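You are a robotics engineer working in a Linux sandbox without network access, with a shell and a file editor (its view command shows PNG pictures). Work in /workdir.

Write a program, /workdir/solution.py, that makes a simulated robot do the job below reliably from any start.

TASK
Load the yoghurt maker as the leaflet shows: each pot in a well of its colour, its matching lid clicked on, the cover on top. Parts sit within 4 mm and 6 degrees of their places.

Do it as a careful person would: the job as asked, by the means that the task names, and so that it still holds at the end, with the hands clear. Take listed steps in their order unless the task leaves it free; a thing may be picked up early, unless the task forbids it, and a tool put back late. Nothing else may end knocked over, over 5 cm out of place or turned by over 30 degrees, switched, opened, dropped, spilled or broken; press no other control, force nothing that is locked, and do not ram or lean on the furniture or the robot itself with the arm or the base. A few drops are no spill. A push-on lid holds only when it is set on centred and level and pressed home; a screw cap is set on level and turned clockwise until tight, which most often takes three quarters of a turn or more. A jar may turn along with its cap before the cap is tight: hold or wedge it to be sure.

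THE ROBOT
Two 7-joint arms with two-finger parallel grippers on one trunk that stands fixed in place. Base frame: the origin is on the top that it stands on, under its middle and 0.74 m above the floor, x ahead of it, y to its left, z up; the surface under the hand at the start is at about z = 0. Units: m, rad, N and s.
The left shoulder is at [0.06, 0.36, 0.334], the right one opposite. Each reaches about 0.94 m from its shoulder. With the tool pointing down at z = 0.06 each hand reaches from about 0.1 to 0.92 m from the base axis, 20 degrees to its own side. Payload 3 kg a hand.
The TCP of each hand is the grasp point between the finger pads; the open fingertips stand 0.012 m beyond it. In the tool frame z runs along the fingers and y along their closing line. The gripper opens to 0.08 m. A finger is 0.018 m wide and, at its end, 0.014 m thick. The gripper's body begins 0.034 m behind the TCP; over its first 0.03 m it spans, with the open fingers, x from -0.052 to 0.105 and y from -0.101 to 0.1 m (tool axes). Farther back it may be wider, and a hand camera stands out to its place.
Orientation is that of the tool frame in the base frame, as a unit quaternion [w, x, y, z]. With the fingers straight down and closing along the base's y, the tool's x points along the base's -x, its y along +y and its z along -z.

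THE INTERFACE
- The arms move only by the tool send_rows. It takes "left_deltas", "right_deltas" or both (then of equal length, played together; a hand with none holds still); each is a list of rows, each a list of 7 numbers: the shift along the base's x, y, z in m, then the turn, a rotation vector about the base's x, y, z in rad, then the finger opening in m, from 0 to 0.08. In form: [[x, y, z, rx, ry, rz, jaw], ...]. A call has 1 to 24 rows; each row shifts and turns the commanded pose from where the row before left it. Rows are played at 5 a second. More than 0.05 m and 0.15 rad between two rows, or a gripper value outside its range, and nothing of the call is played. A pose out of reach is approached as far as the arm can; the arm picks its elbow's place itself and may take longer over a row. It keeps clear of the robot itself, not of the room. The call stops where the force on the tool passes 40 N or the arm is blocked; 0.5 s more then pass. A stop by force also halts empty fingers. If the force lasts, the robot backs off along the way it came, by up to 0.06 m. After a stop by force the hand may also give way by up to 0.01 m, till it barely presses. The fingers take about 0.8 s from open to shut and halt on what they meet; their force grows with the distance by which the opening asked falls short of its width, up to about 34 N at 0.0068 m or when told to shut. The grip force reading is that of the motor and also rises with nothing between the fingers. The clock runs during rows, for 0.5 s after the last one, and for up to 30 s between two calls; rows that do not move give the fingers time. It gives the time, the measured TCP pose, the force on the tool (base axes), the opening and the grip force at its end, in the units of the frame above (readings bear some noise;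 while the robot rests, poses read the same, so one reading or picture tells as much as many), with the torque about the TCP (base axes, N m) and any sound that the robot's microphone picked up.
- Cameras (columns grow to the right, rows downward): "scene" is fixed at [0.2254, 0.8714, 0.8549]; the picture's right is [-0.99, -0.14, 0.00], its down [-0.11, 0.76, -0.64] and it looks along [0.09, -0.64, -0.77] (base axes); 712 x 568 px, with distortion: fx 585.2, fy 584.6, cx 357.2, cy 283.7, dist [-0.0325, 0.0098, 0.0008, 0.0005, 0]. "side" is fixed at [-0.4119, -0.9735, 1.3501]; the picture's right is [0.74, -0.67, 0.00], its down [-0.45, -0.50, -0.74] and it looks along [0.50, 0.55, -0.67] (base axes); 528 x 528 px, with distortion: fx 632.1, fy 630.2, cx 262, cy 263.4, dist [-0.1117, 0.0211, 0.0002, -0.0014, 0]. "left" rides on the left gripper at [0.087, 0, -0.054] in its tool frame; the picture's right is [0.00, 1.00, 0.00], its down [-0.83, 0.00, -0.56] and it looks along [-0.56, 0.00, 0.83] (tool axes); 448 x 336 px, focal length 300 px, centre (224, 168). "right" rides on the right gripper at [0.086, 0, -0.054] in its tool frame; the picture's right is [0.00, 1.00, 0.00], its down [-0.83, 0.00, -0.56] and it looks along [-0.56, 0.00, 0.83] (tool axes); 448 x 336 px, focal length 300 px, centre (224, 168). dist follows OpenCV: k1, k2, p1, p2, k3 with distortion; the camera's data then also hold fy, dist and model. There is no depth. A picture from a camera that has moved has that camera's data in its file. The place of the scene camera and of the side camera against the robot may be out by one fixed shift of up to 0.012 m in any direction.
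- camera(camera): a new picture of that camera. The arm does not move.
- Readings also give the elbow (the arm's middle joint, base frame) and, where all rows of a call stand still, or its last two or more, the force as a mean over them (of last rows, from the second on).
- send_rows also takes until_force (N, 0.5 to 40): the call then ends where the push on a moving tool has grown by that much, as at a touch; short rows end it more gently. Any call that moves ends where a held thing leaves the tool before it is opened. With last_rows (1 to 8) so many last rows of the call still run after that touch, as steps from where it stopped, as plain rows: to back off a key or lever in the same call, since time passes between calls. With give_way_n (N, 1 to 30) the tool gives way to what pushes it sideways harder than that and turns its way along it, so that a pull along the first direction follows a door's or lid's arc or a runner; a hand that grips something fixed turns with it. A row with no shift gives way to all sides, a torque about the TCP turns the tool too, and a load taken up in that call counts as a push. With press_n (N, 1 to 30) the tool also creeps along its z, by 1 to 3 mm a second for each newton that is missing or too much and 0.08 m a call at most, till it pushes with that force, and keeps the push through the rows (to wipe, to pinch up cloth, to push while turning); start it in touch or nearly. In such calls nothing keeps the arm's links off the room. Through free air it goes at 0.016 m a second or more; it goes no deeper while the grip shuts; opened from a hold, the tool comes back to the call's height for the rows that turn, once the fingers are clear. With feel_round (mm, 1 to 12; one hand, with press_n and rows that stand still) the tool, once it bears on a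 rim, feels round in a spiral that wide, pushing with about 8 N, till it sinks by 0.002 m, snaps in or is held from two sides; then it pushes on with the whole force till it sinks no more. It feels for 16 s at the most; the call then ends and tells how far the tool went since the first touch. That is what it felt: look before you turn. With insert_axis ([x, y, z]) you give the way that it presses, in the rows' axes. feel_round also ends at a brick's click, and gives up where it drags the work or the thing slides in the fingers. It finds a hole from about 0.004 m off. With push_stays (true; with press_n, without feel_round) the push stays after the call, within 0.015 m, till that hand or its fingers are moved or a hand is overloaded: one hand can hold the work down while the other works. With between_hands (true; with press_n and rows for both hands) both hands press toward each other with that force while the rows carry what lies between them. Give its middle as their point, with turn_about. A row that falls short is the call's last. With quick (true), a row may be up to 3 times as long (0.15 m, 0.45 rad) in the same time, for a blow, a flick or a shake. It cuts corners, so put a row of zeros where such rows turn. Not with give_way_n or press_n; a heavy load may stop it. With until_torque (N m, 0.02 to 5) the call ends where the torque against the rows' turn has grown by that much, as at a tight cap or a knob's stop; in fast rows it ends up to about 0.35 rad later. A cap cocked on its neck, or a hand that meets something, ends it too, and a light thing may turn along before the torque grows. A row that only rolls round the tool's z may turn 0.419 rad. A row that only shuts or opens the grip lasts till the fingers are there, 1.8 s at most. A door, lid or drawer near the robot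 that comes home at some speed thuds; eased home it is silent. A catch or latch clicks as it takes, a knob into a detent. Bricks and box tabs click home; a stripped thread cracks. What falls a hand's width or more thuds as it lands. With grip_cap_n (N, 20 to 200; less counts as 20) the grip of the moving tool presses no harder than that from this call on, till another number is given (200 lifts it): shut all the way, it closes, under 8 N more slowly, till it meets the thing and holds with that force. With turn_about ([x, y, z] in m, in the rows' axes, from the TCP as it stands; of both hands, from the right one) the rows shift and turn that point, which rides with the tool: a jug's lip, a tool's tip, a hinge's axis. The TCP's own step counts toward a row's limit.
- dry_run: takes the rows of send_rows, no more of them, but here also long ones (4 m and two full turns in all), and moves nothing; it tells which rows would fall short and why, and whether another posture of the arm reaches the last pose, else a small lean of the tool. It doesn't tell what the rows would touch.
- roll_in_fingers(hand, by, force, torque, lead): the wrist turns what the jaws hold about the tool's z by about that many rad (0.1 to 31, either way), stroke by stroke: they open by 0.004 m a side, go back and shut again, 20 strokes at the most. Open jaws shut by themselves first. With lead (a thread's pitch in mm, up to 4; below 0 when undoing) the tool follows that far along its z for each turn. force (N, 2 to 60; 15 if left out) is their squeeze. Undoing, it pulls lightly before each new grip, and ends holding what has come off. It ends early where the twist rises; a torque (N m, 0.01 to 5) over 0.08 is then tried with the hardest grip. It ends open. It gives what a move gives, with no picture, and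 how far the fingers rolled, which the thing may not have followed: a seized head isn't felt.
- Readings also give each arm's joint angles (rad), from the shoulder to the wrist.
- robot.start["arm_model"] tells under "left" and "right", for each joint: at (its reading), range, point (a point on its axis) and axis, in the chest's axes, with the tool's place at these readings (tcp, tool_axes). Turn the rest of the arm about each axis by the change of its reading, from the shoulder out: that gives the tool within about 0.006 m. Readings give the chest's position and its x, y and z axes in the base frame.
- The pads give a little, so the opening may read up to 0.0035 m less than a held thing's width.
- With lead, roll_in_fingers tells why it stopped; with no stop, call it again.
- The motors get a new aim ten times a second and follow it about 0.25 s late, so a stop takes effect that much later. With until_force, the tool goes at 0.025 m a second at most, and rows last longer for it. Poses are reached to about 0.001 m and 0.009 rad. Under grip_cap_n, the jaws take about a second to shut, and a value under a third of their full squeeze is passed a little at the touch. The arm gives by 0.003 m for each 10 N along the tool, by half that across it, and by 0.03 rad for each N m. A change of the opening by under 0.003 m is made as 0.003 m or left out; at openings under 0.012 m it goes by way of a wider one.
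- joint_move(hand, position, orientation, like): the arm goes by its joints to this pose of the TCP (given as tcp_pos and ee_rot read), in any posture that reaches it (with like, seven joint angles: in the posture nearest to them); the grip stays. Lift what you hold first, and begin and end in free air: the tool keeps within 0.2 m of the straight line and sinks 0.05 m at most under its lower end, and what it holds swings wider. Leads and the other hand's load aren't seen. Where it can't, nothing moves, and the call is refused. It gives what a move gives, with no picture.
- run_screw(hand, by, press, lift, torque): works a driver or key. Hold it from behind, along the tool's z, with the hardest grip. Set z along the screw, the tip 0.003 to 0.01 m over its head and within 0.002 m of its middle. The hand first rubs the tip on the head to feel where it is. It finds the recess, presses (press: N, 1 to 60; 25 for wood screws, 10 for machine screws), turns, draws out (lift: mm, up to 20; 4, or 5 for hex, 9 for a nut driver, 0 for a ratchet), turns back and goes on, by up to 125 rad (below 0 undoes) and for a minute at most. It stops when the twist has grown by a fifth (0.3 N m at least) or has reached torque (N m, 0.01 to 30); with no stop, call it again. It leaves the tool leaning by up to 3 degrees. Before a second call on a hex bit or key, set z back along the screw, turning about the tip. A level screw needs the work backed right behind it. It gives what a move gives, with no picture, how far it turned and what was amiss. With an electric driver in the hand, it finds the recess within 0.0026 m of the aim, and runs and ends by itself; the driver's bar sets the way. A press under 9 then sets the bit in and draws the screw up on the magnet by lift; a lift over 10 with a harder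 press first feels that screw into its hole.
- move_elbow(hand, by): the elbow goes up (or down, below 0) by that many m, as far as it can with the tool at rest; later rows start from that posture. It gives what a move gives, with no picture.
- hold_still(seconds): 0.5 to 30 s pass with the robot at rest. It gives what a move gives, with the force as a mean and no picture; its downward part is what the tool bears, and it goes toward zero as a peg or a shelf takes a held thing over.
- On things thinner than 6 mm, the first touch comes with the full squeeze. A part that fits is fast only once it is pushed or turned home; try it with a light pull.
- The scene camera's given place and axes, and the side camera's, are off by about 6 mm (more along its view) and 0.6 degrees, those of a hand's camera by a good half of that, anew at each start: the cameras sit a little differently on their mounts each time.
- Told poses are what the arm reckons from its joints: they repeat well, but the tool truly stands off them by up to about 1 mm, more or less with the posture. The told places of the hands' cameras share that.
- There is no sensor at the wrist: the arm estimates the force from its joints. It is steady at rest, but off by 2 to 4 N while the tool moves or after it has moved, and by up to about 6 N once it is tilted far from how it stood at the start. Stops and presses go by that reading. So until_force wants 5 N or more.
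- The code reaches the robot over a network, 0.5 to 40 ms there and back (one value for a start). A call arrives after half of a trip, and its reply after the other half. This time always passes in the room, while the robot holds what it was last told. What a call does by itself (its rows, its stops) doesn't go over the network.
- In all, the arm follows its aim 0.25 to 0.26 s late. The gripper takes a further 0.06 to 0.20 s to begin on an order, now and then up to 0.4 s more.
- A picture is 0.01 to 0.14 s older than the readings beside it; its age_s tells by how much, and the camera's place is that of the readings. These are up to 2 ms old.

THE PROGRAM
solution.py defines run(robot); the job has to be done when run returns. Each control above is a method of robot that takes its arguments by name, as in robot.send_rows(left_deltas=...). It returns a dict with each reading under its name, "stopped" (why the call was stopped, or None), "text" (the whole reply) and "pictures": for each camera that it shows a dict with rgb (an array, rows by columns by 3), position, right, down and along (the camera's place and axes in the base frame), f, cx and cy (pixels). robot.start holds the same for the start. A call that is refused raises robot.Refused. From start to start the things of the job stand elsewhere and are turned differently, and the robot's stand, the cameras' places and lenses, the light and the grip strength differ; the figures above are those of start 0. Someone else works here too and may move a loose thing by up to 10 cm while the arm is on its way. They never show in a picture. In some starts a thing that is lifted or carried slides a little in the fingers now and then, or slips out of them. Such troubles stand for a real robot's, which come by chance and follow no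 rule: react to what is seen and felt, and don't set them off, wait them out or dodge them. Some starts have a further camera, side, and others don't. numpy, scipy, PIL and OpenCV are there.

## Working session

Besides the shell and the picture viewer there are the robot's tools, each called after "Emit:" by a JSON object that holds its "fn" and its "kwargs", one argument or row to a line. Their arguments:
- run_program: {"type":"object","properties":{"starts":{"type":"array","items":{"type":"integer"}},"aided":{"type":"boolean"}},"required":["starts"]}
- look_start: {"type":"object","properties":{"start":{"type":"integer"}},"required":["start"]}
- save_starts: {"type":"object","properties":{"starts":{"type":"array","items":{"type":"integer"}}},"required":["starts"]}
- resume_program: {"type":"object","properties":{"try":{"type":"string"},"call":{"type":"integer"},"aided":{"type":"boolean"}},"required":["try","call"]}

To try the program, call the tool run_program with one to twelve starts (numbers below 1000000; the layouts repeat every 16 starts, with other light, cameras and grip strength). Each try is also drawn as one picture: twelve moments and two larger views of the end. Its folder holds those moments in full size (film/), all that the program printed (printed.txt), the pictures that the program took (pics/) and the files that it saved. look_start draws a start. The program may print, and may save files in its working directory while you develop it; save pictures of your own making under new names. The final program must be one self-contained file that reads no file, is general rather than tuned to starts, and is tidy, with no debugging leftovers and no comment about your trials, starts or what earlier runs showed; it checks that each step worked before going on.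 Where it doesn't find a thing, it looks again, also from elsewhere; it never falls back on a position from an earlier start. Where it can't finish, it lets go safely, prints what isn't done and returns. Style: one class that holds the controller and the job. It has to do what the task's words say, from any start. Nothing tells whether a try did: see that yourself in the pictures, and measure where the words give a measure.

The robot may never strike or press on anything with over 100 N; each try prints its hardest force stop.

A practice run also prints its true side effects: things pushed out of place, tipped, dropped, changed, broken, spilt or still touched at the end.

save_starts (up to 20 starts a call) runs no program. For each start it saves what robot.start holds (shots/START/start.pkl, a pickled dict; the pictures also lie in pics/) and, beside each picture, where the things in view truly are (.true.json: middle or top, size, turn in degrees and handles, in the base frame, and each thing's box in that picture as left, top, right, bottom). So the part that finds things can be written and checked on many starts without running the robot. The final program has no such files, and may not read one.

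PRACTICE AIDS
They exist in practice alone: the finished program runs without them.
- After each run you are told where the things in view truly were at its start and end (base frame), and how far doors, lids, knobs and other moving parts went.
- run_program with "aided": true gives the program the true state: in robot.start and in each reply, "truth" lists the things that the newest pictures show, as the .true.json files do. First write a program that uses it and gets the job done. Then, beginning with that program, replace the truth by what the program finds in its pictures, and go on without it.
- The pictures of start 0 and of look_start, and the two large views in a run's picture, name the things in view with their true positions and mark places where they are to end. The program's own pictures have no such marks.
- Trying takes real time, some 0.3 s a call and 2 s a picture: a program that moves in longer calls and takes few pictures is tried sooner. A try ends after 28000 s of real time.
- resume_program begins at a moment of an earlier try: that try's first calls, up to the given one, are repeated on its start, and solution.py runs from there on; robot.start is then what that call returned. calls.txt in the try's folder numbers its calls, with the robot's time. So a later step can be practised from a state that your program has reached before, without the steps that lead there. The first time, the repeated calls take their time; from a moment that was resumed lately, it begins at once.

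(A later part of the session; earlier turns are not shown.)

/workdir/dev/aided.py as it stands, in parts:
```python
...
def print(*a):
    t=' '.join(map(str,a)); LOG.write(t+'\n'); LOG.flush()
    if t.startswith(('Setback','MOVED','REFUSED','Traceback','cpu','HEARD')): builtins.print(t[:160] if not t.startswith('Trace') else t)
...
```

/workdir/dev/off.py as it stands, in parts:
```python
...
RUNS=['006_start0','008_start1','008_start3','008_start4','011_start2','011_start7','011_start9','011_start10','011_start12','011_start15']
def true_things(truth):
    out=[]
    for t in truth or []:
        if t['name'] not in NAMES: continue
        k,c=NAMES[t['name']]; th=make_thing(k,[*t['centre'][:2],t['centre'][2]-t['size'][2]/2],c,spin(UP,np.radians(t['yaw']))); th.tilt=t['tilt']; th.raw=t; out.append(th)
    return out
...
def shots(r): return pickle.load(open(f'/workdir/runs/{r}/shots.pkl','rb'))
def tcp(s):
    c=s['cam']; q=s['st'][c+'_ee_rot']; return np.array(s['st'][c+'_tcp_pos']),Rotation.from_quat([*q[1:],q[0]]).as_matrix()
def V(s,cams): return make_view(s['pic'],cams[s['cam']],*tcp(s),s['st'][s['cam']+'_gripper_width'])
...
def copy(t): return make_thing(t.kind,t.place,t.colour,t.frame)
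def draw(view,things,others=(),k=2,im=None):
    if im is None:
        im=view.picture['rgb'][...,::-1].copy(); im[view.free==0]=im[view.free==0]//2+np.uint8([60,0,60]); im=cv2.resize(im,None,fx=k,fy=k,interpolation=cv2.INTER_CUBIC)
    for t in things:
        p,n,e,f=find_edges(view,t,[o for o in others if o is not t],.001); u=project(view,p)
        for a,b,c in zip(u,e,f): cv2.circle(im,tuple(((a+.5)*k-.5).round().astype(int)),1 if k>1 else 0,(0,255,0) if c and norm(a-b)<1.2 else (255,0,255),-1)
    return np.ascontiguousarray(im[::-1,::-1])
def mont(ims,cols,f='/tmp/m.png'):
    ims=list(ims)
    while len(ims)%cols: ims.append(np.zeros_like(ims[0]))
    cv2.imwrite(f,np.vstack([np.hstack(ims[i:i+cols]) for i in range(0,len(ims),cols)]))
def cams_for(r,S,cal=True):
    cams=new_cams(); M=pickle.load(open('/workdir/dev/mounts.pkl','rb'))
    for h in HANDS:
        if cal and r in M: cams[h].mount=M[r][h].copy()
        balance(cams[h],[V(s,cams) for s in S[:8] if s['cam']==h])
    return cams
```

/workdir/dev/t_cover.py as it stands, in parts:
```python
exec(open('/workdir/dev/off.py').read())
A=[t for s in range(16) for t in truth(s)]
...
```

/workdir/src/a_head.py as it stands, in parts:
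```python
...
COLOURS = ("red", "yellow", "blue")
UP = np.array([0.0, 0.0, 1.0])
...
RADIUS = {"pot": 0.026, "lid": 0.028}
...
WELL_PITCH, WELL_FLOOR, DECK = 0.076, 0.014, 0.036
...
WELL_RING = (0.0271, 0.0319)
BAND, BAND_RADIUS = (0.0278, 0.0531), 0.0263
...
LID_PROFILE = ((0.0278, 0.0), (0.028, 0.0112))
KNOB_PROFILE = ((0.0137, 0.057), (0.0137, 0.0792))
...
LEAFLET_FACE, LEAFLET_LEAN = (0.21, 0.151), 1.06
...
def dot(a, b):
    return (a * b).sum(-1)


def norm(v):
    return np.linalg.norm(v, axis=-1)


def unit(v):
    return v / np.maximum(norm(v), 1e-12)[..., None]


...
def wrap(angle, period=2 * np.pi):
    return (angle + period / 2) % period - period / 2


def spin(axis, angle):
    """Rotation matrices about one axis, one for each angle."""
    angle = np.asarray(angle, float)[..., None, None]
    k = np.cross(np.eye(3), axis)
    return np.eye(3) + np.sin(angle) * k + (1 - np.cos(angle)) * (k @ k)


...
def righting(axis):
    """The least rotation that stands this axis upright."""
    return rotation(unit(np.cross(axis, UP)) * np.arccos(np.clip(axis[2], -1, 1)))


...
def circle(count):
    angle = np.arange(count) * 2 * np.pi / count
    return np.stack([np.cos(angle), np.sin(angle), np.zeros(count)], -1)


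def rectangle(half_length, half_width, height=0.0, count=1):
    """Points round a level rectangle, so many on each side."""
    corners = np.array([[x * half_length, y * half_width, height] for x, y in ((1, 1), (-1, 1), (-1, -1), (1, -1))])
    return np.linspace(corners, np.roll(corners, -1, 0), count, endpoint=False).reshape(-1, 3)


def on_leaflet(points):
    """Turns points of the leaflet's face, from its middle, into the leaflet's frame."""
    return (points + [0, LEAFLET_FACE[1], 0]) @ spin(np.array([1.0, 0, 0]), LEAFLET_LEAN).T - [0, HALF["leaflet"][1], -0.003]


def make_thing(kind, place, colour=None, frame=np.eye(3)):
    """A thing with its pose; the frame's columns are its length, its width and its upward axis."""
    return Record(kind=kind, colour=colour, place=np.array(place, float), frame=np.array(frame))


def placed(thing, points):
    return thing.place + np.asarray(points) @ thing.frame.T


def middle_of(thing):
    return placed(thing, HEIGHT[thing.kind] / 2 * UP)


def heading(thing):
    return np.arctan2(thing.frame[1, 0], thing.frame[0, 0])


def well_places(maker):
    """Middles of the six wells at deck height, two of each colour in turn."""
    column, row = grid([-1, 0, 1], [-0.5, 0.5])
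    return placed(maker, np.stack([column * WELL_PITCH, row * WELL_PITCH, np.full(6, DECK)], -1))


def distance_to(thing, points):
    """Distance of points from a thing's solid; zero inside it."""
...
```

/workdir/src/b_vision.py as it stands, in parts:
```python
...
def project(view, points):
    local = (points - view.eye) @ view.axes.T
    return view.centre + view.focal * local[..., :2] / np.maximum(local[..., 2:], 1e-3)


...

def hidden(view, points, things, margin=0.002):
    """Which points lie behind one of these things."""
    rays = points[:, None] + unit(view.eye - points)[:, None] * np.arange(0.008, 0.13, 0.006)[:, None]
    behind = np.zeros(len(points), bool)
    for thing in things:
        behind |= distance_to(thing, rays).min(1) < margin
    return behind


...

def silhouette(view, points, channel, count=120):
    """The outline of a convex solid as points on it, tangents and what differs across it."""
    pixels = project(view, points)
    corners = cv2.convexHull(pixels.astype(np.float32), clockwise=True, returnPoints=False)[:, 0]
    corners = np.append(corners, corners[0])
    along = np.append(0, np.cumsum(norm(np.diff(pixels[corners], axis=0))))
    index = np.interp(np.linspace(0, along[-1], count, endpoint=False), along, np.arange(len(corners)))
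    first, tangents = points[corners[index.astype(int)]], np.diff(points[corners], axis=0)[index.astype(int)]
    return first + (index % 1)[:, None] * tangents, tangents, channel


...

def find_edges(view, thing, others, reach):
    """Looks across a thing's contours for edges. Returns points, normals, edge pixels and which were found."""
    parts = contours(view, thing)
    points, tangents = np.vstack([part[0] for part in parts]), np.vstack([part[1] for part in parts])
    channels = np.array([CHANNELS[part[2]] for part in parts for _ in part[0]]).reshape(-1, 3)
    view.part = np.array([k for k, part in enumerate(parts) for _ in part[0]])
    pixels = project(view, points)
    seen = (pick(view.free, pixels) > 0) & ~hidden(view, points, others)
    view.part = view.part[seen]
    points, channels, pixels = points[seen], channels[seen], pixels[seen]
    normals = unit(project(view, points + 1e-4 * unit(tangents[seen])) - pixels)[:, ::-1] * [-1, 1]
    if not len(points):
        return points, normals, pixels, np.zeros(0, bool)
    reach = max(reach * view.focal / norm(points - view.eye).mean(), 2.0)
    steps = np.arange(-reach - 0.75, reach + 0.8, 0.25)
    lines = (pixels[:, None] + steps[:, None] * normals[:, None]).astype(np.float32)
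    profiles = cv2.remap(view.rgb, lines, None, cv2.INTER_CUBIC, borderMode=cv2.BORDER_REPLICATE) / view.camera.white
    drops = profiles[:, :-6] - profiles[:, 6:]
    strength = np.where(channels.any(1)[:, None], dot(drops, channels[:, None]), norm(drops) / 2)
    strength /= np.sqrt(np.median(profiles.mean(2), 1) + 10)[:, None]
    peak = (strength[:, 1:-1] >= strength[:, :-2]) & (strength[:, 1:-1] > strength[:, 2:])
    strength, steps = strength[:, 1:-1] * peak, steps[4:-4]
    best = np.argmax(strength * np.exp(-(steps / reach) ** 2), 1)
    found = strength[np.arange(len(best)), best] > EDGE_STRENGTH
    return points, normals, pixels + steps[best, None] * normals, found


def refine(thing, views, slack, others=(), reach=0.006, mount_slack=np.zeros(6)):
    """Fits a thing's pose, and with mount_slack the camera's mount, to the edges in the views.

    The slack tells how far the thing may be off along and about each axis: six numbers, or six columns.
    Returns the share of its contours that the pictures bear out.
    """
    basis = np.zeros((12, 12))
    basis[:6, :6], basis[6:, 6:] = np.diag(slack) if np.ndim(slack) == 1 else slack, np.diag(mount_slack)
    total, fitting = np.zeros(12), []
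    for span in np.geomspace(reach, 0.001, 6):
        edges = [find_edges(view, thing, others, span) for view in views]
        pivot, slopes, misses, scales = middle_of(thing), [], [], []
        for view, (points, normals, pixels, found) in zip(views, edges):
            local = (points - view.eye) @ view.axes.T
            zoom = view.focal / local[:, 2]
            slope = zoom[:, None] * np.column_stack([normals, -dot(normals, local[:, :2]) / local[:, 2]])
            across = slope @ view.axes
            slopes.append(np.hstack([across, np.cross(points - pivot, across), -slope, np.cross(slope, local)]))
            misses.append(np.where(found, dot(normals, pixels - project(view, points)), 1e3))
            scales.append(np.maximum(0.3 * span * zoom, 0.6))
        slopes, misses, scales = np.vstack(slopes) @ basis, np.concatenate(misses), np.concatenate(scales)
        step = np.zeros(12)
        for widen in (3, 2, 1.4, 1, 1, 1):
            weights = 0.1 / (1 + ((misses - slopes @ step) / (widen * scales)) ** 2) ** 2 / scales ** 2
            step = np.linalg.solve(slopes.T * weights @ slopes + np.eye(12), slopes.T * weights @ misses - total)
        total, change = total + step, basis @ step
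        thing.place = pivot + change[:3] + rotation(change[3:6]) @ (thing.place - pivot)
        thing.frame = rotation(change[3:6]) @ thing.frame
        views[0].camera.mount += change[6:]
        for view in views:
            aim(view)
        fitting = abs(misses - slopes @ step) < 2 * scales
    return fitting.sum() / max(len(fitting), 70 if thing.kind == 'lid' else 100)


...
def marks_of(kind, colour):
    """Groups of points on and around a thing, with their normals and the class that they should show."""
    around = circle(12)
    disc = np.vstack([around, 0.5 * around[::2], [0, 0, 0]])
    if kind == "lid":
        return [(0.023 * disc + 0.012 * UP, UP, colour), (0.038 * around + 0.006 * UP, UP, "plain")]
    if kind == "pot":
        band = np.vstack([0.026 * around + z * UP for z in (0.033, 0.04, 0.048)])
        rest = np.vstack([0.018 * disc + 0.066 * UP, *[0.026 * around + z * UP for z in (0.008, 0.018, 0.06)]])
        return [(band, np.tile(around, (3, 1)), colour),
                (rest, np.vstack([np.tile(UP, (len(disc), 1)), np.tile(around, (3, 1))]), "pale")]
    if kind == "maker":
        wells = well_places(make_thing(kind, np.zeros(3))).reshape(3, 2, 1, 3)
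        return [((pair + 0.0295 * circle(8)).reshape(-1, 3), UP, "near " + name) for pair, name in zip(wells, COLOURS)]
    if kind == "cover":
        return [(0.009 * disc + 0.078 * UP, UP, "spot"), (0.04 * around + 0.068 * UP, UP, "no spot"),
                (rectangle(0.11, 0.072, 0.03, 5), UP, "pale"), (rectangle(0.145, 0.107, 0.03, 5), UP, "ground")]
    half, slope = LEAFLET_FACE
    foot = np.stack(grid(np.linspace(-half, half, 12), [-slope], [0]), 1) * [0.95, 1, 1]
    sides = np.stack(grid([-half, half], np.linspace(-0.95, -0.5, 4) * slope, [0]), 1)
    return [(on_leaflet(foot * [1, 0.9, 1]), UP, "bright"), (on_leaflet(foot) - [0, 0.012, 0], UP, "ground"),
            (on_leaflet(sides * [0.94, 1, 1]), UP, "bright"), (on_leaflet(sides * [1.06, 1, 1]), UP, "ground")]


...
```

View /tmp/m.png

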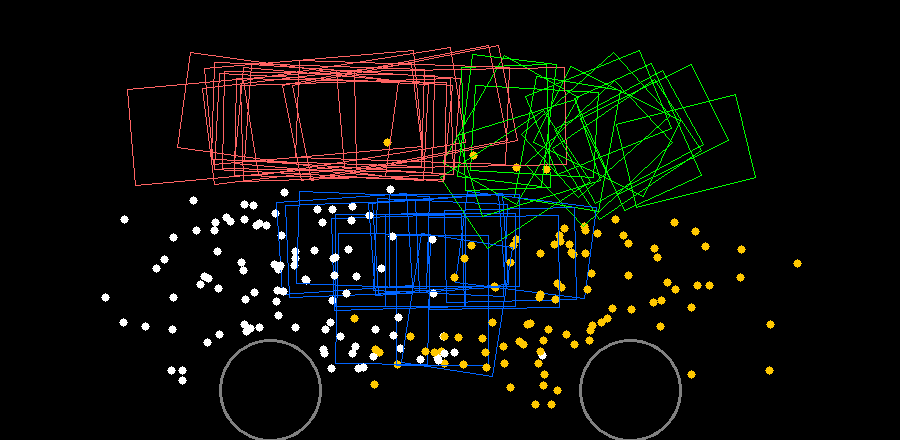

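```bash
cd /workdir; python3 - <<'E'
s=open('/workdir/src/b_vision.py').read()
s=s.replace('''    view.part = np.array([k for k, part in enumerate(parts) for _ in part[0]])
''','').replace('''    view.part = view.part[seen]
''','')
s=s.replace('''    if not len(points):
        return points, normals, pixels, np.zeros(0, bool)
''','''    if not len(points):
        return Record(points=points, normals=normals, pixels=pixels, found=np.zeros(0, bool), sight=0.0)
''')
s=s.replace('''    return points, normals, pixels + steps[best, None] * normals, found
''','''    return Record(points=points, normals=normals, pixels=pixels + steps[best, None] * normals, found=found,
                  sight=seen.mean())
''')
s=s.replace('''"""Looks across a thing's contours for edges. Returns points, normals, edge pixels and which were found."""''','''"""Looks this far across a thing's visible contours for the edges that belong to them."""''')
s=s.replace('''        for view, (points, normals, pixels, found) in zip(views, edges):
            local''','''        for view, edge in zip(views, edges):
            points, normals = edge.points, edge.normals
            local''')
s=s.replace("np.where(found, dot(normals, pixels - project(view, points)), 1e3)","np.where(edge.found, dot(normals, edge.pixels - project(view, points)), 1e3)")
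s=s.replace('''        fitting = abs(misses - slopes @ step) < 2 * scales
    return fitting.sum() / max(len(fitting), 70 if thing.kind == 'lid' else 100)
''','''    fitting = abs(misses - slopes @ step) < 2 * scales
    return fitting.sum() / max(len(fitting), 1), sum(edge.sight for edge in edges)
''').replace("total, fitting = np.zeros(12), []","total = np.zeros(12)")
s=s.replace("Returns the share of its contours that the pictures bear out.","Returns the share of its visible contours that the pictures bear out, and how much of it is visible.")
s=s.replace("np.tile(around, (3, 1)), colour),",'np.tile(around, (3, 1)), "near " + colour),')
s=s.replace("def hidden(view, points, things, margin=0.002):","def hidden(view, points, things):").replace("distance_to(thing, rays).min(1) < margin",'distance_to(thing, rays).min(1) < (1e-6 if thing.kind == "maker" else 0.002)')
open('/workdir/src/b_vision.py','w').write(s)
s=open('/workdir/dev/off.py').read()
s=s.replace("p,n,e,f=find_edges(view,t,[o for o in others if o is not t],.001); u=project(view,p)","g=find_edges(view,t,[o for o in others if o is not t],.001); e,f=g.pixels,g.found; u=project(view,g.points)")
open('/workdir/dev/off.py','w').write(s)
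E
cat > dev/t_load.py <<'E'
exec(open('/workdir/dev/off.py').read())
R={k:[] for k in('pot','lid','cover')}; ims=[]
rng=np.random.default_rng(0)
for r in RUNS:
    S=shots(r); cams=cams_for(r,S)
    for i,s in enumerate(S):
        if s['name']!='load': continue
        v=V(s,cams); T=true_things(s['truth']); L=s['load']; p,tool=tcp(s)
        ax=tool@L.axis; ln=tool@L.length
        h=make_thing(L.kind,p+tool@(L.place+rng.normal(0,1,3)*[.002,.0005,.002]),L.colour,righting(ax).T@spin(UP,np.arctan2(ln[1],ln[0])))
        t=min([t for t in T if (t.kind,t.colour)==(h.kind,h.colour)],key=lambda t:norm(t.place-h.place))
        mk=[t for t in T if t.kind=='maker']
        if not mk: continue
        mk=mk[0]; inside=[copy(o) for o in T if o.kind in RADIUS and o is not t and distance_to(mk,o.place*[1,1,0])==0]
        sl=np.kron(np.eye(2),tool)*{'pot':[.004,.001,.004,.02,.06,0],'lid':[.004,.001,.004,.02,.06,0],'cover':[.003,.001,.003,0,0,.03]}[L.kind]
        a=refine(h,[v],sl,reach=.008)
        m=copy(mk); m.place+=rng.normal(0,.001,3)*[1,1,0]; b=refine(m,[v],[.003,.003,.0007,0,0,.01],inside+[h]*(L.kind!='cover'),reach=.005)
        if L.kind=='lid':
            tp=min([o for o in inside if o.kind=='pot'],key=lambda o:norm(o.place-h.place)); q=copy(tp); w=well_places(m); q.place[:2]=w[np.argmin(norm(w-q.place))][:2]; q.place[2]=m.place[2]+WELL_FLOOR
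            c=refine(q,[v],[.001,.001,.0003,0,0,0],[o for o in inside if o is not tp]+[h,m],reach=.003); rel=(h.place-q.place)-(t.place-tp.place); show=[h,q]
        else:
            w=well_places(m); k=np.argmin(norm(w-h.place)); c=(0,0); rel=(h.place-w[k])-(t.place-well_places(mk)[k]) if L.kind=='pot' else (h.place-m.place)-(t.place-mk.place); show=[h,m]
        tilt=np.degrees(np.arccos(min(h.frame[2,2],1)))
        R[L.kind].append([*a,*b,*c,*(rel@tool*1e3),tilt-t.tilt,np.degrees(wrap(heading(h)-heading(t)))])
        if a[0]<.7 or b[0]<.7 or norm(rel[:2])>.0018 or abs(tilt-t.tilt)>2.5 or L.kind=='cover': print(r,i,L.kind,L.colour,np.round(R[L.kind][-1],2)); ims.append(draw(v,show,inside+[h],k=1))
for k,a in R.items():
    a=np.array(a); print(k,len(a)); print(' min',a.min(0).round(2),'\n mean',a.mean(0).round(2),'\n sd',a.std(0).round(2))
mont(ims[:12],3)
E
python3 dev/t_load.py
```

```text
006_start0 16 pot red [ 0.55  0.45  0.74  0.67  0.    0.    0.19 -0.89  0.28  1.09  0.13]
006_start0 17 pot red [ 0.6   0.44  0.69  0.44  0.    0.    0.02  0.89 -1.23  1.35 -0.13]
006_start0 29 pot red [ 0.64  0.26  1.    0.58  0.    0.   -2.37 -0.26 -0.26  1.56 -0.54]
006_start0 33 pot yellow [ 0.61  0.47  0.86  0.41  0.    0.    0.05  0.53 -0.8   0.27  1.28]
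006_start0 34 pot yellow [ 0.65  0.48  1.    0.21  0.    0.   -1.07 -0.62  0.9   0.49  0.01]
006_start0 47 pot yellow [ 0.57  0.44  0.92  0.4   0.    0.   -0.65 -0.88  1.44  1.04  2.3 ]
006_start0 48 pot yellow [ 0.61  0.43  1.    0.29  0.    0.    0.    0.41 -0.13  0.16 -0.  ]
006_start0 51 pot blue [ 0.56  0.46  1.    0.31  0.    0.    0.19  1.95 -1.13  0.33 -0.29]
006_start0 52 pot blue [ 0.59  0.47  1.    0.19  0.    0.   -0.94  0.02  1.84  0.67  0.04]
006_start0 55 pot blue [ 0.47  0.47  0.96  0.29  0.    0.   -0.87  0.44  1.79  1.46 -0.99]
006_start0 56 pot blue [ 0.55  0.45  0.98  0.23  0.    0.   -0.7   1.85 -0.51  0.15  0.02]
006_start0 59 lid red [ 0.89  0.52  1.    0.16  0.83  0.5   0.65  1.95  0.37  0.4  -0.  ]
006_start0 62 lid red [ 1.    0.42  0.99  0.17  0.7   0.49  2.67 -0.98  0.46  0.42  0.1 ]
006_start0 77 cover None [ 0.25  0.11  0.83  0.34  0.    0.   -4.15  1.04 -0.79  0.55 -0.1 ]
008_start1 16 pot red [ 0.91  0.52  1.    0.43  0.    0.   -1.73  0.71  3.39  1.73  0.01]
008_start1 32 pot blue [ 0.99  0.52  0.95  0.26  0.    0.   -2.69 -1.05  3.82  1.31  0.24]
008_start1 33 pot blue [ 0.87  0.51  1.    0.17  0.    0.   -2.31 -0.43  2.2   1.03 -0.09]
008_start1 36 pot blue [ 0.83  0.5   1.    0.25  0.    0.   -1.3   1.35  0.46  0.19  0.19]
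008_start1 37 pot blue [ 0.93  0.52  1.    0.2   0.    0.   -2.85  0.02  2.46  0.93  0.  ]
008_start1 60 cover None [ 0.15  0.11  0.81  0.29  0.    0.   -1.93 -0.47  0.36  0.12 -0.19]
008_start3 16 pot red [ 0.91  0.49  0.62  0.62  0.    0.   -2.08 -1.07  1.97  1.59 -0.01]
008_start3 20 pot red [ 0.93  0.51  0.84  0.54  0.    0.   -3.05 -0.13  1.74  1.16  1.37]
008_start3 21 pot red [ 0.88  0.5   0.98  0.26  0.    0.   -1.91  0.56  0.52  0.43  0.  ]
008_start3 28 pot yellow [ 0.88  0.5   1.    0.44  0.    0.   -1.95  0.86  1.98  1.17 -0.29]
008_start3 32 pot blue [ 0.77  0.45  1.    0.38  0.    0.    1.5  -0.65 -1.29  0.53  0.55]
008_start4 16 pot red [ 0.96  0.49  1.    0.64  0.    0.   -2.18  0.64  1.69  1.72  0.16]
008_start4 20 pot red [ 0.85  0.46  0.61  0.63  0.    0.   -0.25 -1.39 -0.37  0.37 -0.19]
008_start4 21 pot red [ 0.82  0.46  0.56  0.36  0.    0.   -0.46 -1.01 -0.6   0.44 -0.06]
011_start2 24 pot yellow [ 0.93  0.51  0.84  0.41  0.    0.   -2.31  0.2   1.74  0.67  0.21]
011_start2 30 pot yellow [ 0.92  0.51  1.    0.33  0.    0.   -2.76 -0.35  1.97  0.67 -0.03]
011_start2 39 pot blue [ 0.98  0.51  1.    0.21  0.    0.   -2.77 -0.02  2.61  1.06  0.02]
011_start2 63 cover None [ 0.32  0.11  0.78  0.27  0.    0.    1.37  0.44  2.12  0.17 -0.28]
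011_start7 16 pot red [ 0.99  0.51  0.62  0.61  0.    0.   -2.02 -0.35  2.47  1.77 -0.06]
011_start7 17 pot red [ 0.85  0.51  0.99  0.21  0.    0.   -2.13  0.44  2.66  1.88  0.  ]
011_start7 21 pot red [ 0.9   0.53  1.    0.25  0.    0.   -2.12 -1.02  2.59  1.16 -0.01]
011_start7 25 pot yellow [ 0.93  0.53  1.    0.4   0.    0.   -1.88 -0.62  3.3   1.69  0.08]
011_start7 33 pot blue [ 0.8   0.5   1.    0.22  0.    0.   -2.08  0.76  1.53  0.75 -0.01]
011_start7 73 cover None [ 0.62  0.22  0.94  0.35  0.    0.   -0.27 -0.77  1.69  0.32  3.07]
011_start9 25 pot yellow [ 0.98  0.52  1.    0.28  0.    0.   -2.09 -0.47  2.75  1.64 -0.  ]
011_start9 33 pot blue [ 0.69  0.5   0.97  0.2   0.    0.    0.34 -1.05 -0.22  0.38 -0.  ]
011_start9 62 cover None [ 0.85  0.11  0.74  0.24  0.    0.    1.26 -0.47  0.59  0.32 -0.3 ]
011_start10 22 pot red [ 0.88  0.46  1.    0.35  0.    0.   -1.99  0.79  3.03  1.77 -0.01]
011_start10 30 pot yellow [ 0.76  0.48  1.    0.23  0.    0.   -1.47  0.11  2.33  2.37 -0.16]
011_start10 38 pot blue [ 0.96  0.47  1.    0.19  0.    0.   -1.42  1.12  2.61  1.46  0.  ]
011_start10 62 cover None [ 0.76  0.12  0.61  0.35  0.    0.   -0.39  1.65  1.25  0.46 -0.82]
011_start12 76 pot blue [ 0.88  0.53  1.    0.34  0.    0.   -2.24  0.62  2.13  0.69 -0.26]
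011_start12 77 pot blue [ 0.94  0.53  1.    0.18  0.    0.   -2.44  0.23  2.15  0.75  0.02]
011_start12 97 cover None [ 0.83  0.1   0.93  0.35  0.    0.    4.22 -1.5   1.28  0.26  0.17]
011_start15 33 pot blue [ 0.98  0.54  1.    0.31  0.    0.   -2.15  1.    2.8   1.89  0.41]
011_start15 76 cover None [ 0.62  0.14  0.93  0.43  0.    0.   -0.5   0.6   2.56  0.47 -0.12]
pot 106
 min [ 0.47  0.25  0.56  0.17  0.    0.   -3.05 -1.58 -1.97  0.15 -3.21] 
 mean [ 0.85  0.49  0.97  0.36  0.    0.   -1.04  0.    1.37  0.96  0.15] 
 sd [0.11 0.05 0.09 0.13 0.   0.   0.94 0.76 1.31 0.52 0.89]
lid 51
 min [ 0.88  0.38  0.96  0.11  0.64  0.24 -1.08 -1.4  -1.01 -0.11 -6.07] 
 mean [ 0.96  0.57  1.    0.2   0.94  0.48  0.31  0.01  0.19  0.49 -0.09] 
 sd [0.04 0.11 0.01 0.05 0.08 0.07 0.7  0.62 0.52 0.28 1.25]
cover 8
 min [ 0.15  0.1   0.61  0.24  0.    0.   -4.15 -1.5  -0.79  0.12 -0.82] 
 mean [ 0.55  0.13  0.82  0.33  0.    0.   -0.05  0.06  1.13  0.33  0.18] 
 sd [0.26 0.04 0.11 0.06 0.   0.   2.31 0.98 1.   0.14 1.12]
```

View /tmp/m.png

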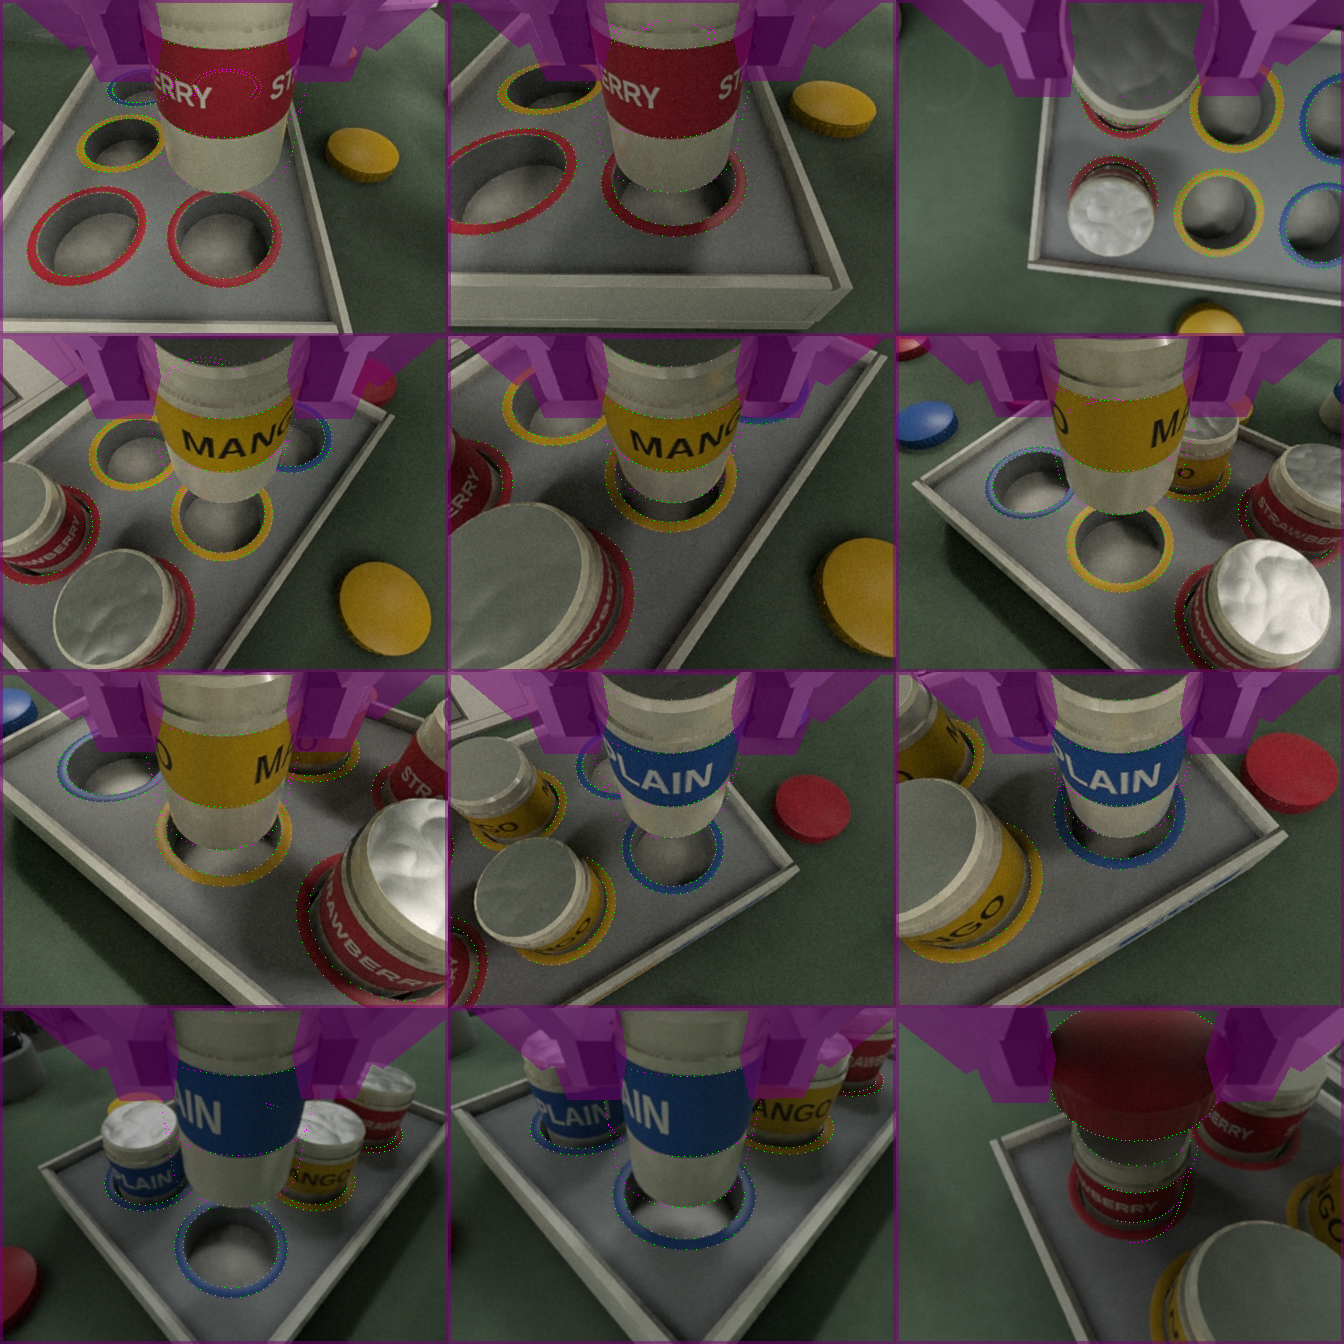

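```bash
cd /workdir; python3 - <<'E'
import re
s=open('/workdir/src/b_vision.py').read()
a=s.index('def silhouette'); b=s.index('def find_edges')
s=s[:a]+'''def silhouette(view, thing, corners, channel, count=120, heights=(-1, 1)):
    """The outline of a convex part, between two heights on the thing. The channel is higher inside it."""
    pixels = project(view, placed(thing, corners))
    hull = cv2.convexHull(pixels.astype(np.float32), clockwise=True, returnPoints=False)[:, 0]
    hull = np.append(hull, hull[0])
    along = np.append(0, np.cumsum(norm(np.diff(pixels[hull], axis=0))))
    index = np.interp(np.linspace(0, along[-1], count, endpoint=False), along, np.arange(len(hull)))
    tangents = np.diff(corners[hull], axis=0)[index.astype(int)]
    points = corners[hull[index.astype(int)]] + (index % 1)[:, None] * tangents
    kept = (points[:, 2] > heights[0] + 5e-4) & (points[:, 2] < heights[1] - 5e-4)
    return placed(thing, points[kept]), tangents[kept] @ thing.frame.T, channel


def ring(view, thing, radius, height, channel, sense=1, on_side=False, offset=0.0):
    """A circle on a thing's top or side, as far as it faces the camera. The channel is higher on its left."""
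    outward = circle(96 if on_side else 48)
    points = placed(thing, offset + radius * outward + height * UP)
    normals = (outward if on_side else UP) @ thing.frame.T
    facing = dot(normals, unit(view.eye - points)) > 0.12
    return points[facing], sense * np.cross(UP, outward)[facing] @ thing.frame.T, channel


def lathed(profile):
    return np.vstack([radius * circle(48) + height * UP for radius, height in profile])


def contours(view, thing):
    """The edges that a thing should show in a view, as points, tangents and what differs across them."""
    if thing.kind == "maker":
        offsets = (well_places(thing) - thing.place) @ thing.frame
        return [ring(view, thing, radius, 0.0, COLOURS[well // 2], sense, offset=offsets[well])
                for well in range(6) for radius, sense in zip(WELL_RING, (-1, 1))]
    if thing.kind == "pot":
        (_, low), (_, high) = POT_BAND
        return [ring(view, thing, *POT_BAND[0], thing.colour, 1, on_side=True),
                ring(view, thing, *POT_BAND[1], thing.colour, -1, on_side=True),
                ring(view, thing, *POT_TOP[-1], "any"),
                silhouette(view, thing, lathed(POT_BAND), thing.colour, 100, (low, high)),
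                silhouette(view, thing, lathed(POT_FOOT + POT_BAND), "any", 100, (-1, POT_FOOT[-1][1])),
                silhouette(view, thing, lathed(POT_BAND + POT_TOP), "any", 80, (high, 1))]
    if thing.kind == "lid":
        return [silhouette(view, thing, lathed(LID_PROFILE), thing.colour)]
    if thing.kind == "cover":
        box = np.vstack([rectangle(*COVER_BOX[:2]), rectangle(*COVER_BOX)])
        return [silhouette(view, thing, lathed(KNOB_PROFILE), "bright", 60), silhouette(view, thing, box, "any")]
    return [silhouette(view, thing, on_leaflet(rectangle(*LEAFLET_FACE)), "bright")]


'''+s[b:]
s=s.replace("np.arange(0.008, 0.13, 0.006)","np.arange(0.008, 0.25, 0.008)")
open('/workdir/src/b_vision.py','w').write(s)
s=open('/workdir/src/a_head.py').read()
s=re.sub(r'BAND, BAND_RADIUS = .*\n.*\n','''POT_FOOT = ((0.023, 0.001), (0.025, 0.004))
POT_BAND = ((0.0263, 0.0278), (0.0263, 0.0531))
POT_TOP = ((0.0261, 0.0556), (0.0245, 0.0642), (0.023, 0.066))
''',s)
s=re.sub(r'COVER_PROFILE = .*\n','COVER_BOX = (0.1218, 0.0838, 0.0555)\n',s)
open('/workdir/src/a_head.py','w').write(s)
E
cat > dev/t_geo4.py <<'E'
exec(open('/workdir/dev/off.py').read())
# mean colour across the pot's side, unrolled by (radius, height), from in-hand and hover views at the true pose
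ims=[]
for r,i in [('011_start2',24),('011_start2',27),('011_start12',28),('011_start15',33)]:
    S=shots(r); cams=cams_for(r,S); s=S[i]; v=V(s,cams); T=true_things(s['truth'])
    t=min([t for t in T if t.kind=='pot'],key=lambda t:norm(t.place-tcp(s)[0])); h=copy(t); refine(h,[v],[.0005,.0005,.0005,.005,.005,0],reach=.003)
    d=(v.eye-h.place)@h.frame; a0=np.arctan2(d[1],d[0]); row=[]
    for sg in(-1,1):
        a=a0+sg*np.arccos(.026/norm(d[:2])); z,rr=np.meshgrid(np.arange(.07,-.004,-.0002),np.arange(.018,.03,.0001),indexing='ij')
        P=placed(h,np.stack([rr*np.cos(a),rr*np.sin(a),z],-1)); im=cv2.remap(v.picture['rgb'][...,::-1].copy(),project(v,P).astype(np.float32),None,cv2.INTER_CUBIC)
        im=cv2.resize(im,None,fx=1.3,fy=2); im[::10,int(80*1.3)]=(0,255,0); im[::10,int(60*1.3)]=(255,255,0); im[::100,::4]=(255,0,255); row.append(im)
    ims+=row
mont(ims,8)
E
python3 dev/t_geo4.py
```

```text
(no output)
```

View /tmp/m.png

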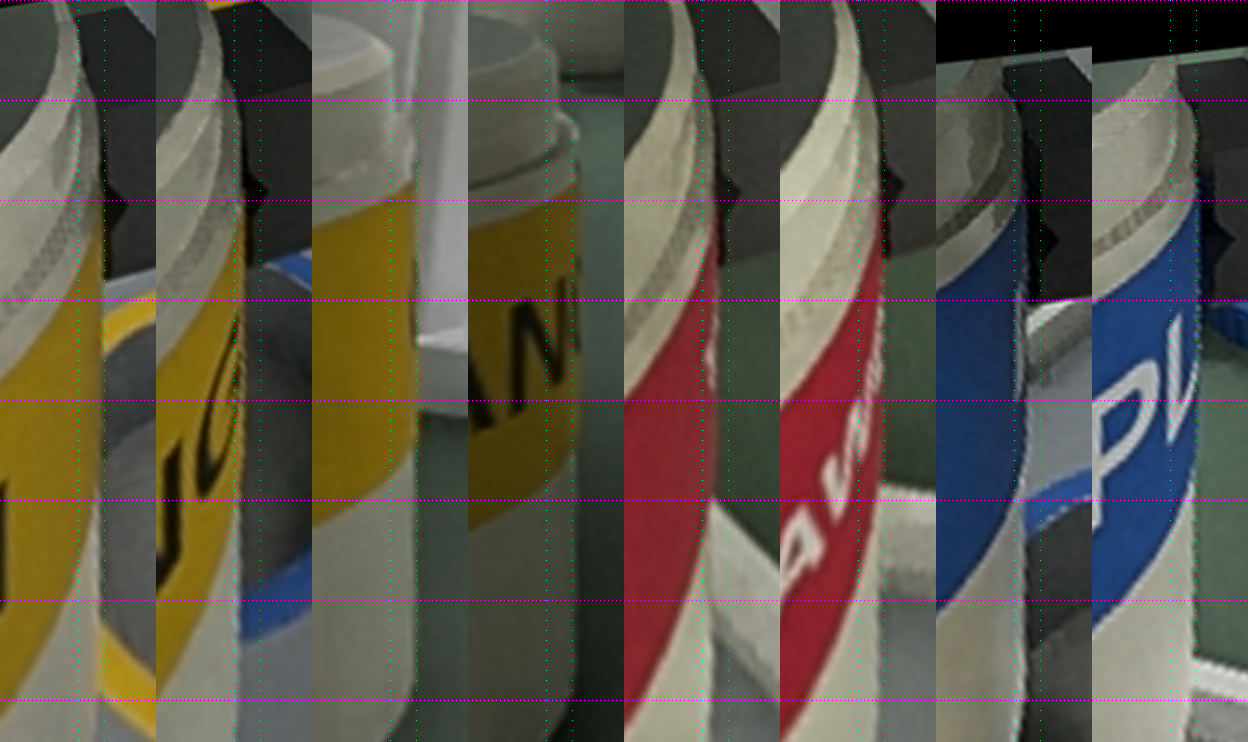

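```bash
cd /workdir; sed -i 's/^POT_FOOT = .*/POT_FOOT = ((0.023, 0.0), (0.0261, 0.0034))/' src/a_head.py
python3 - <<'E'
s=open('/workdir/src/b_vision.py').read()
s=s.replace('''silhouette(view, thing, lathed(POT_FOOT + POT_BAND), "any", 100, (-1, POT_FOOT[-1][1])),
                silhouette(view, thing, lathed(POT_BAND + POT_TOP), "any", 80, (high, 1))]''','''silhouette(view, thing, lathed(POT_FOOT + POT_TOP), "any")]''').replace('''                silhouette(view, thing, lathed(POT_BAND), thing.colour, 100, (low, high)),
''','').replace("        (_, low), (_, high) = POT_BAND\n","")
s=s.replace(", count=120, heights=(-1, 1)):",", count=120):").replace('''    kept = (points[:, 2] > heights[0] + 5e-4) & (points[:, 2] < heights[1] - 5e-4)
    return placed(thing, points[kept]), tangents[kept] @ thing.frame.T, channel''','''    return placed(thing, points), tangents @ thing.frame.T, channel''').replace("The outline of a convex part, between two heights on the thing. The","The outline of a convex part of a thing. The")
open('/workdir/src/b_vision.py','w').write(s)
E
cat > dev/t_geo5.py <<'E'
exec(open('/workdir/dev/off.py').read())
items=[]
for r in RUNS[1:]:
    S=shots(r); cams=cams_for(r,S)
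    for i,s in enumerate(S):
        if s['name']!='load' or s['load'].kind!='pot': continue
        v=V(s,cams); T=true_things(s['truth']); L=s['load']; p,tool=tcp(s)
        t=min([t for t in T if t.kind=='pot'],key=lambda t:norm(t.place-p-tool@L.place)); mk=[t for t in T if t.kind=='maker'][0]
        inside=[o for o in T if o.kind in RADIUS]; m=copy(mk); refine(m,[v],[.003,.003,.0007,0,0,.01],inside,reach=.005)
        w=well_places(m); k=np.argmin(norm(w-t.place)); items.append((v,t,w[k]-well_places(mk)[k],tool,s['st'][s['cam']+'_gripper_width'],r))
rng=np.random.default_rng(0)
def test(sx,sy,show=False):
    E=[]
    for v,t,off,tool,w,r in items:
        sq=tool@np.diag([sx,sy,1])@tool.T; h=make_thing('pot',t.place+off+tool@(rng.normal(0,1,3)*[.0015,.0005,.0015]),'red' and t.colour,sq)
        a=refine(h,[v],np.kron(np.eye(2),tool)*[.004,.001,.004,.02,.06,0],reach=.008)
        E.append([a[0],*((middle_of(h)-middle_of(t)-off)@tool*1e3),np.degrees(np.arccos(min(1,unit(h.frame[:,2])[2])))-t.tilt,*np.degrees(unit(h.frame[:,2])@tool)[:2],w*1e3])
    E=np.array(E); print(sx,sy,'mean',E.mean(0).round(2),'sd',E.std(0).round(2)); return E
for sx,sy in((1,1),(1,.98),(1,.97),(1,.96),(1.015,.97),(1.03,.97),(1.03,.98)): E=test(sx,sy)
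E
python3 dev/t_geo5.py
```

```text
1 1 mean [ 0.89 -1.74 -0.02  1.69  1.04  1.11 -0.05 49.59] sd [0.07 0.92 0.38 0.88 0.41 8.37 0.33 0.35]
1 0.98 mean [ 0.98 -1.32 -0.01  1.23  0.74  1.37 -0.06 49.59] sd [0.02 0.68 0.44 0.55 0.32 8.33 0.23 0.35]
1 0.97 mean [ 0.98 -0.84 -0.02  0.68  0.48  1.65 -0.07 49.59] sd [0.02 0.69 0.45 0.55 0.25 8.24 0.21 0.35]
1 0.96 mean [ 0.98 -0.21 -0.02 -0.06  0.31  1.97 -0.09 49.59] sd [0.02 0.68 0.46 0.63 0.17 8.15 0.2  0.35]
1.015 0.97 mean [ 0.98 -0.91 -0.01  0.33  0.39  1.82 -0.08 49.59] sd [0.02 0.74 0.46 0.67 0.24 8.22 0.21 0.35]
1.03 0.97 mean [ 0.98 -1.03 -0.01  0.02  0.31  1.98 -0.08 49.59] sd [0.02 0.7  0.45 0.69 0.19 8.19 0.2  0.35]
1.03 0.98 mean [ 0.98 -1.68 -0.01  0.82  0.53  1.61 -0.07 49.59] sd [0.02 0.68 0.46 0.62 0.28 8.29 0.21 0.35]
```

```bash
cd /workdir; cat >> dev/t_geo5.py <<'E'
E=[]
for v,t,off,tool,w,r in items:
    sq=tool@np.diag([1,(w+.0003)/.052,1])@tool.T; h=make_thing('pot',t.place+off+tool@(rng.normal(0,1,3)*[.0015,.0005,.0015]),t.colour,sq)
    a=refine(h,[v],np.kron(np.eye(2),tool)*[.004,.001,.004,.02,.06,0],reach=.008); E.append([a[0],*((middle_of(h)-middle_of(t)-off)@tool*1e3),np.degrees(np.arccos(min(1,unit(h.frame[:,2])[2])))-t.tilt])
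print(np.mean(E,0).round(2),np.std(E,0).round(2))
E
sed -i 's/^for sx,sy in.*//' dev/t_geo5.py; python3 dev/t_geo5.py
cat > dev/t_show.py <<'E'
exec(open('/workdir/dev/off.py').read())
ims=[]
for r in RUNS:
    S=shots(r); cams=cams_for(r,S)
    for s in S:
        if s['name']=='load' and s['load'].kind=='cover':
            v=V(s,cams); T=[t for t in true_things(s['truth']) if t.kind in('cover',)]; ims.append(draw(v,T,k=1,im=cv2.convertScaleAbs(v.picture['rgb'][...,::-1],alpha=1.8,beta=-80)))
mont(ims,3)
E
python3 dev/t_show.py
```

```text
[ 0.98 -0.13 -0.02 -0.17  0.3 ] [0.02 0.71 0.46 0.62 0.18]
```

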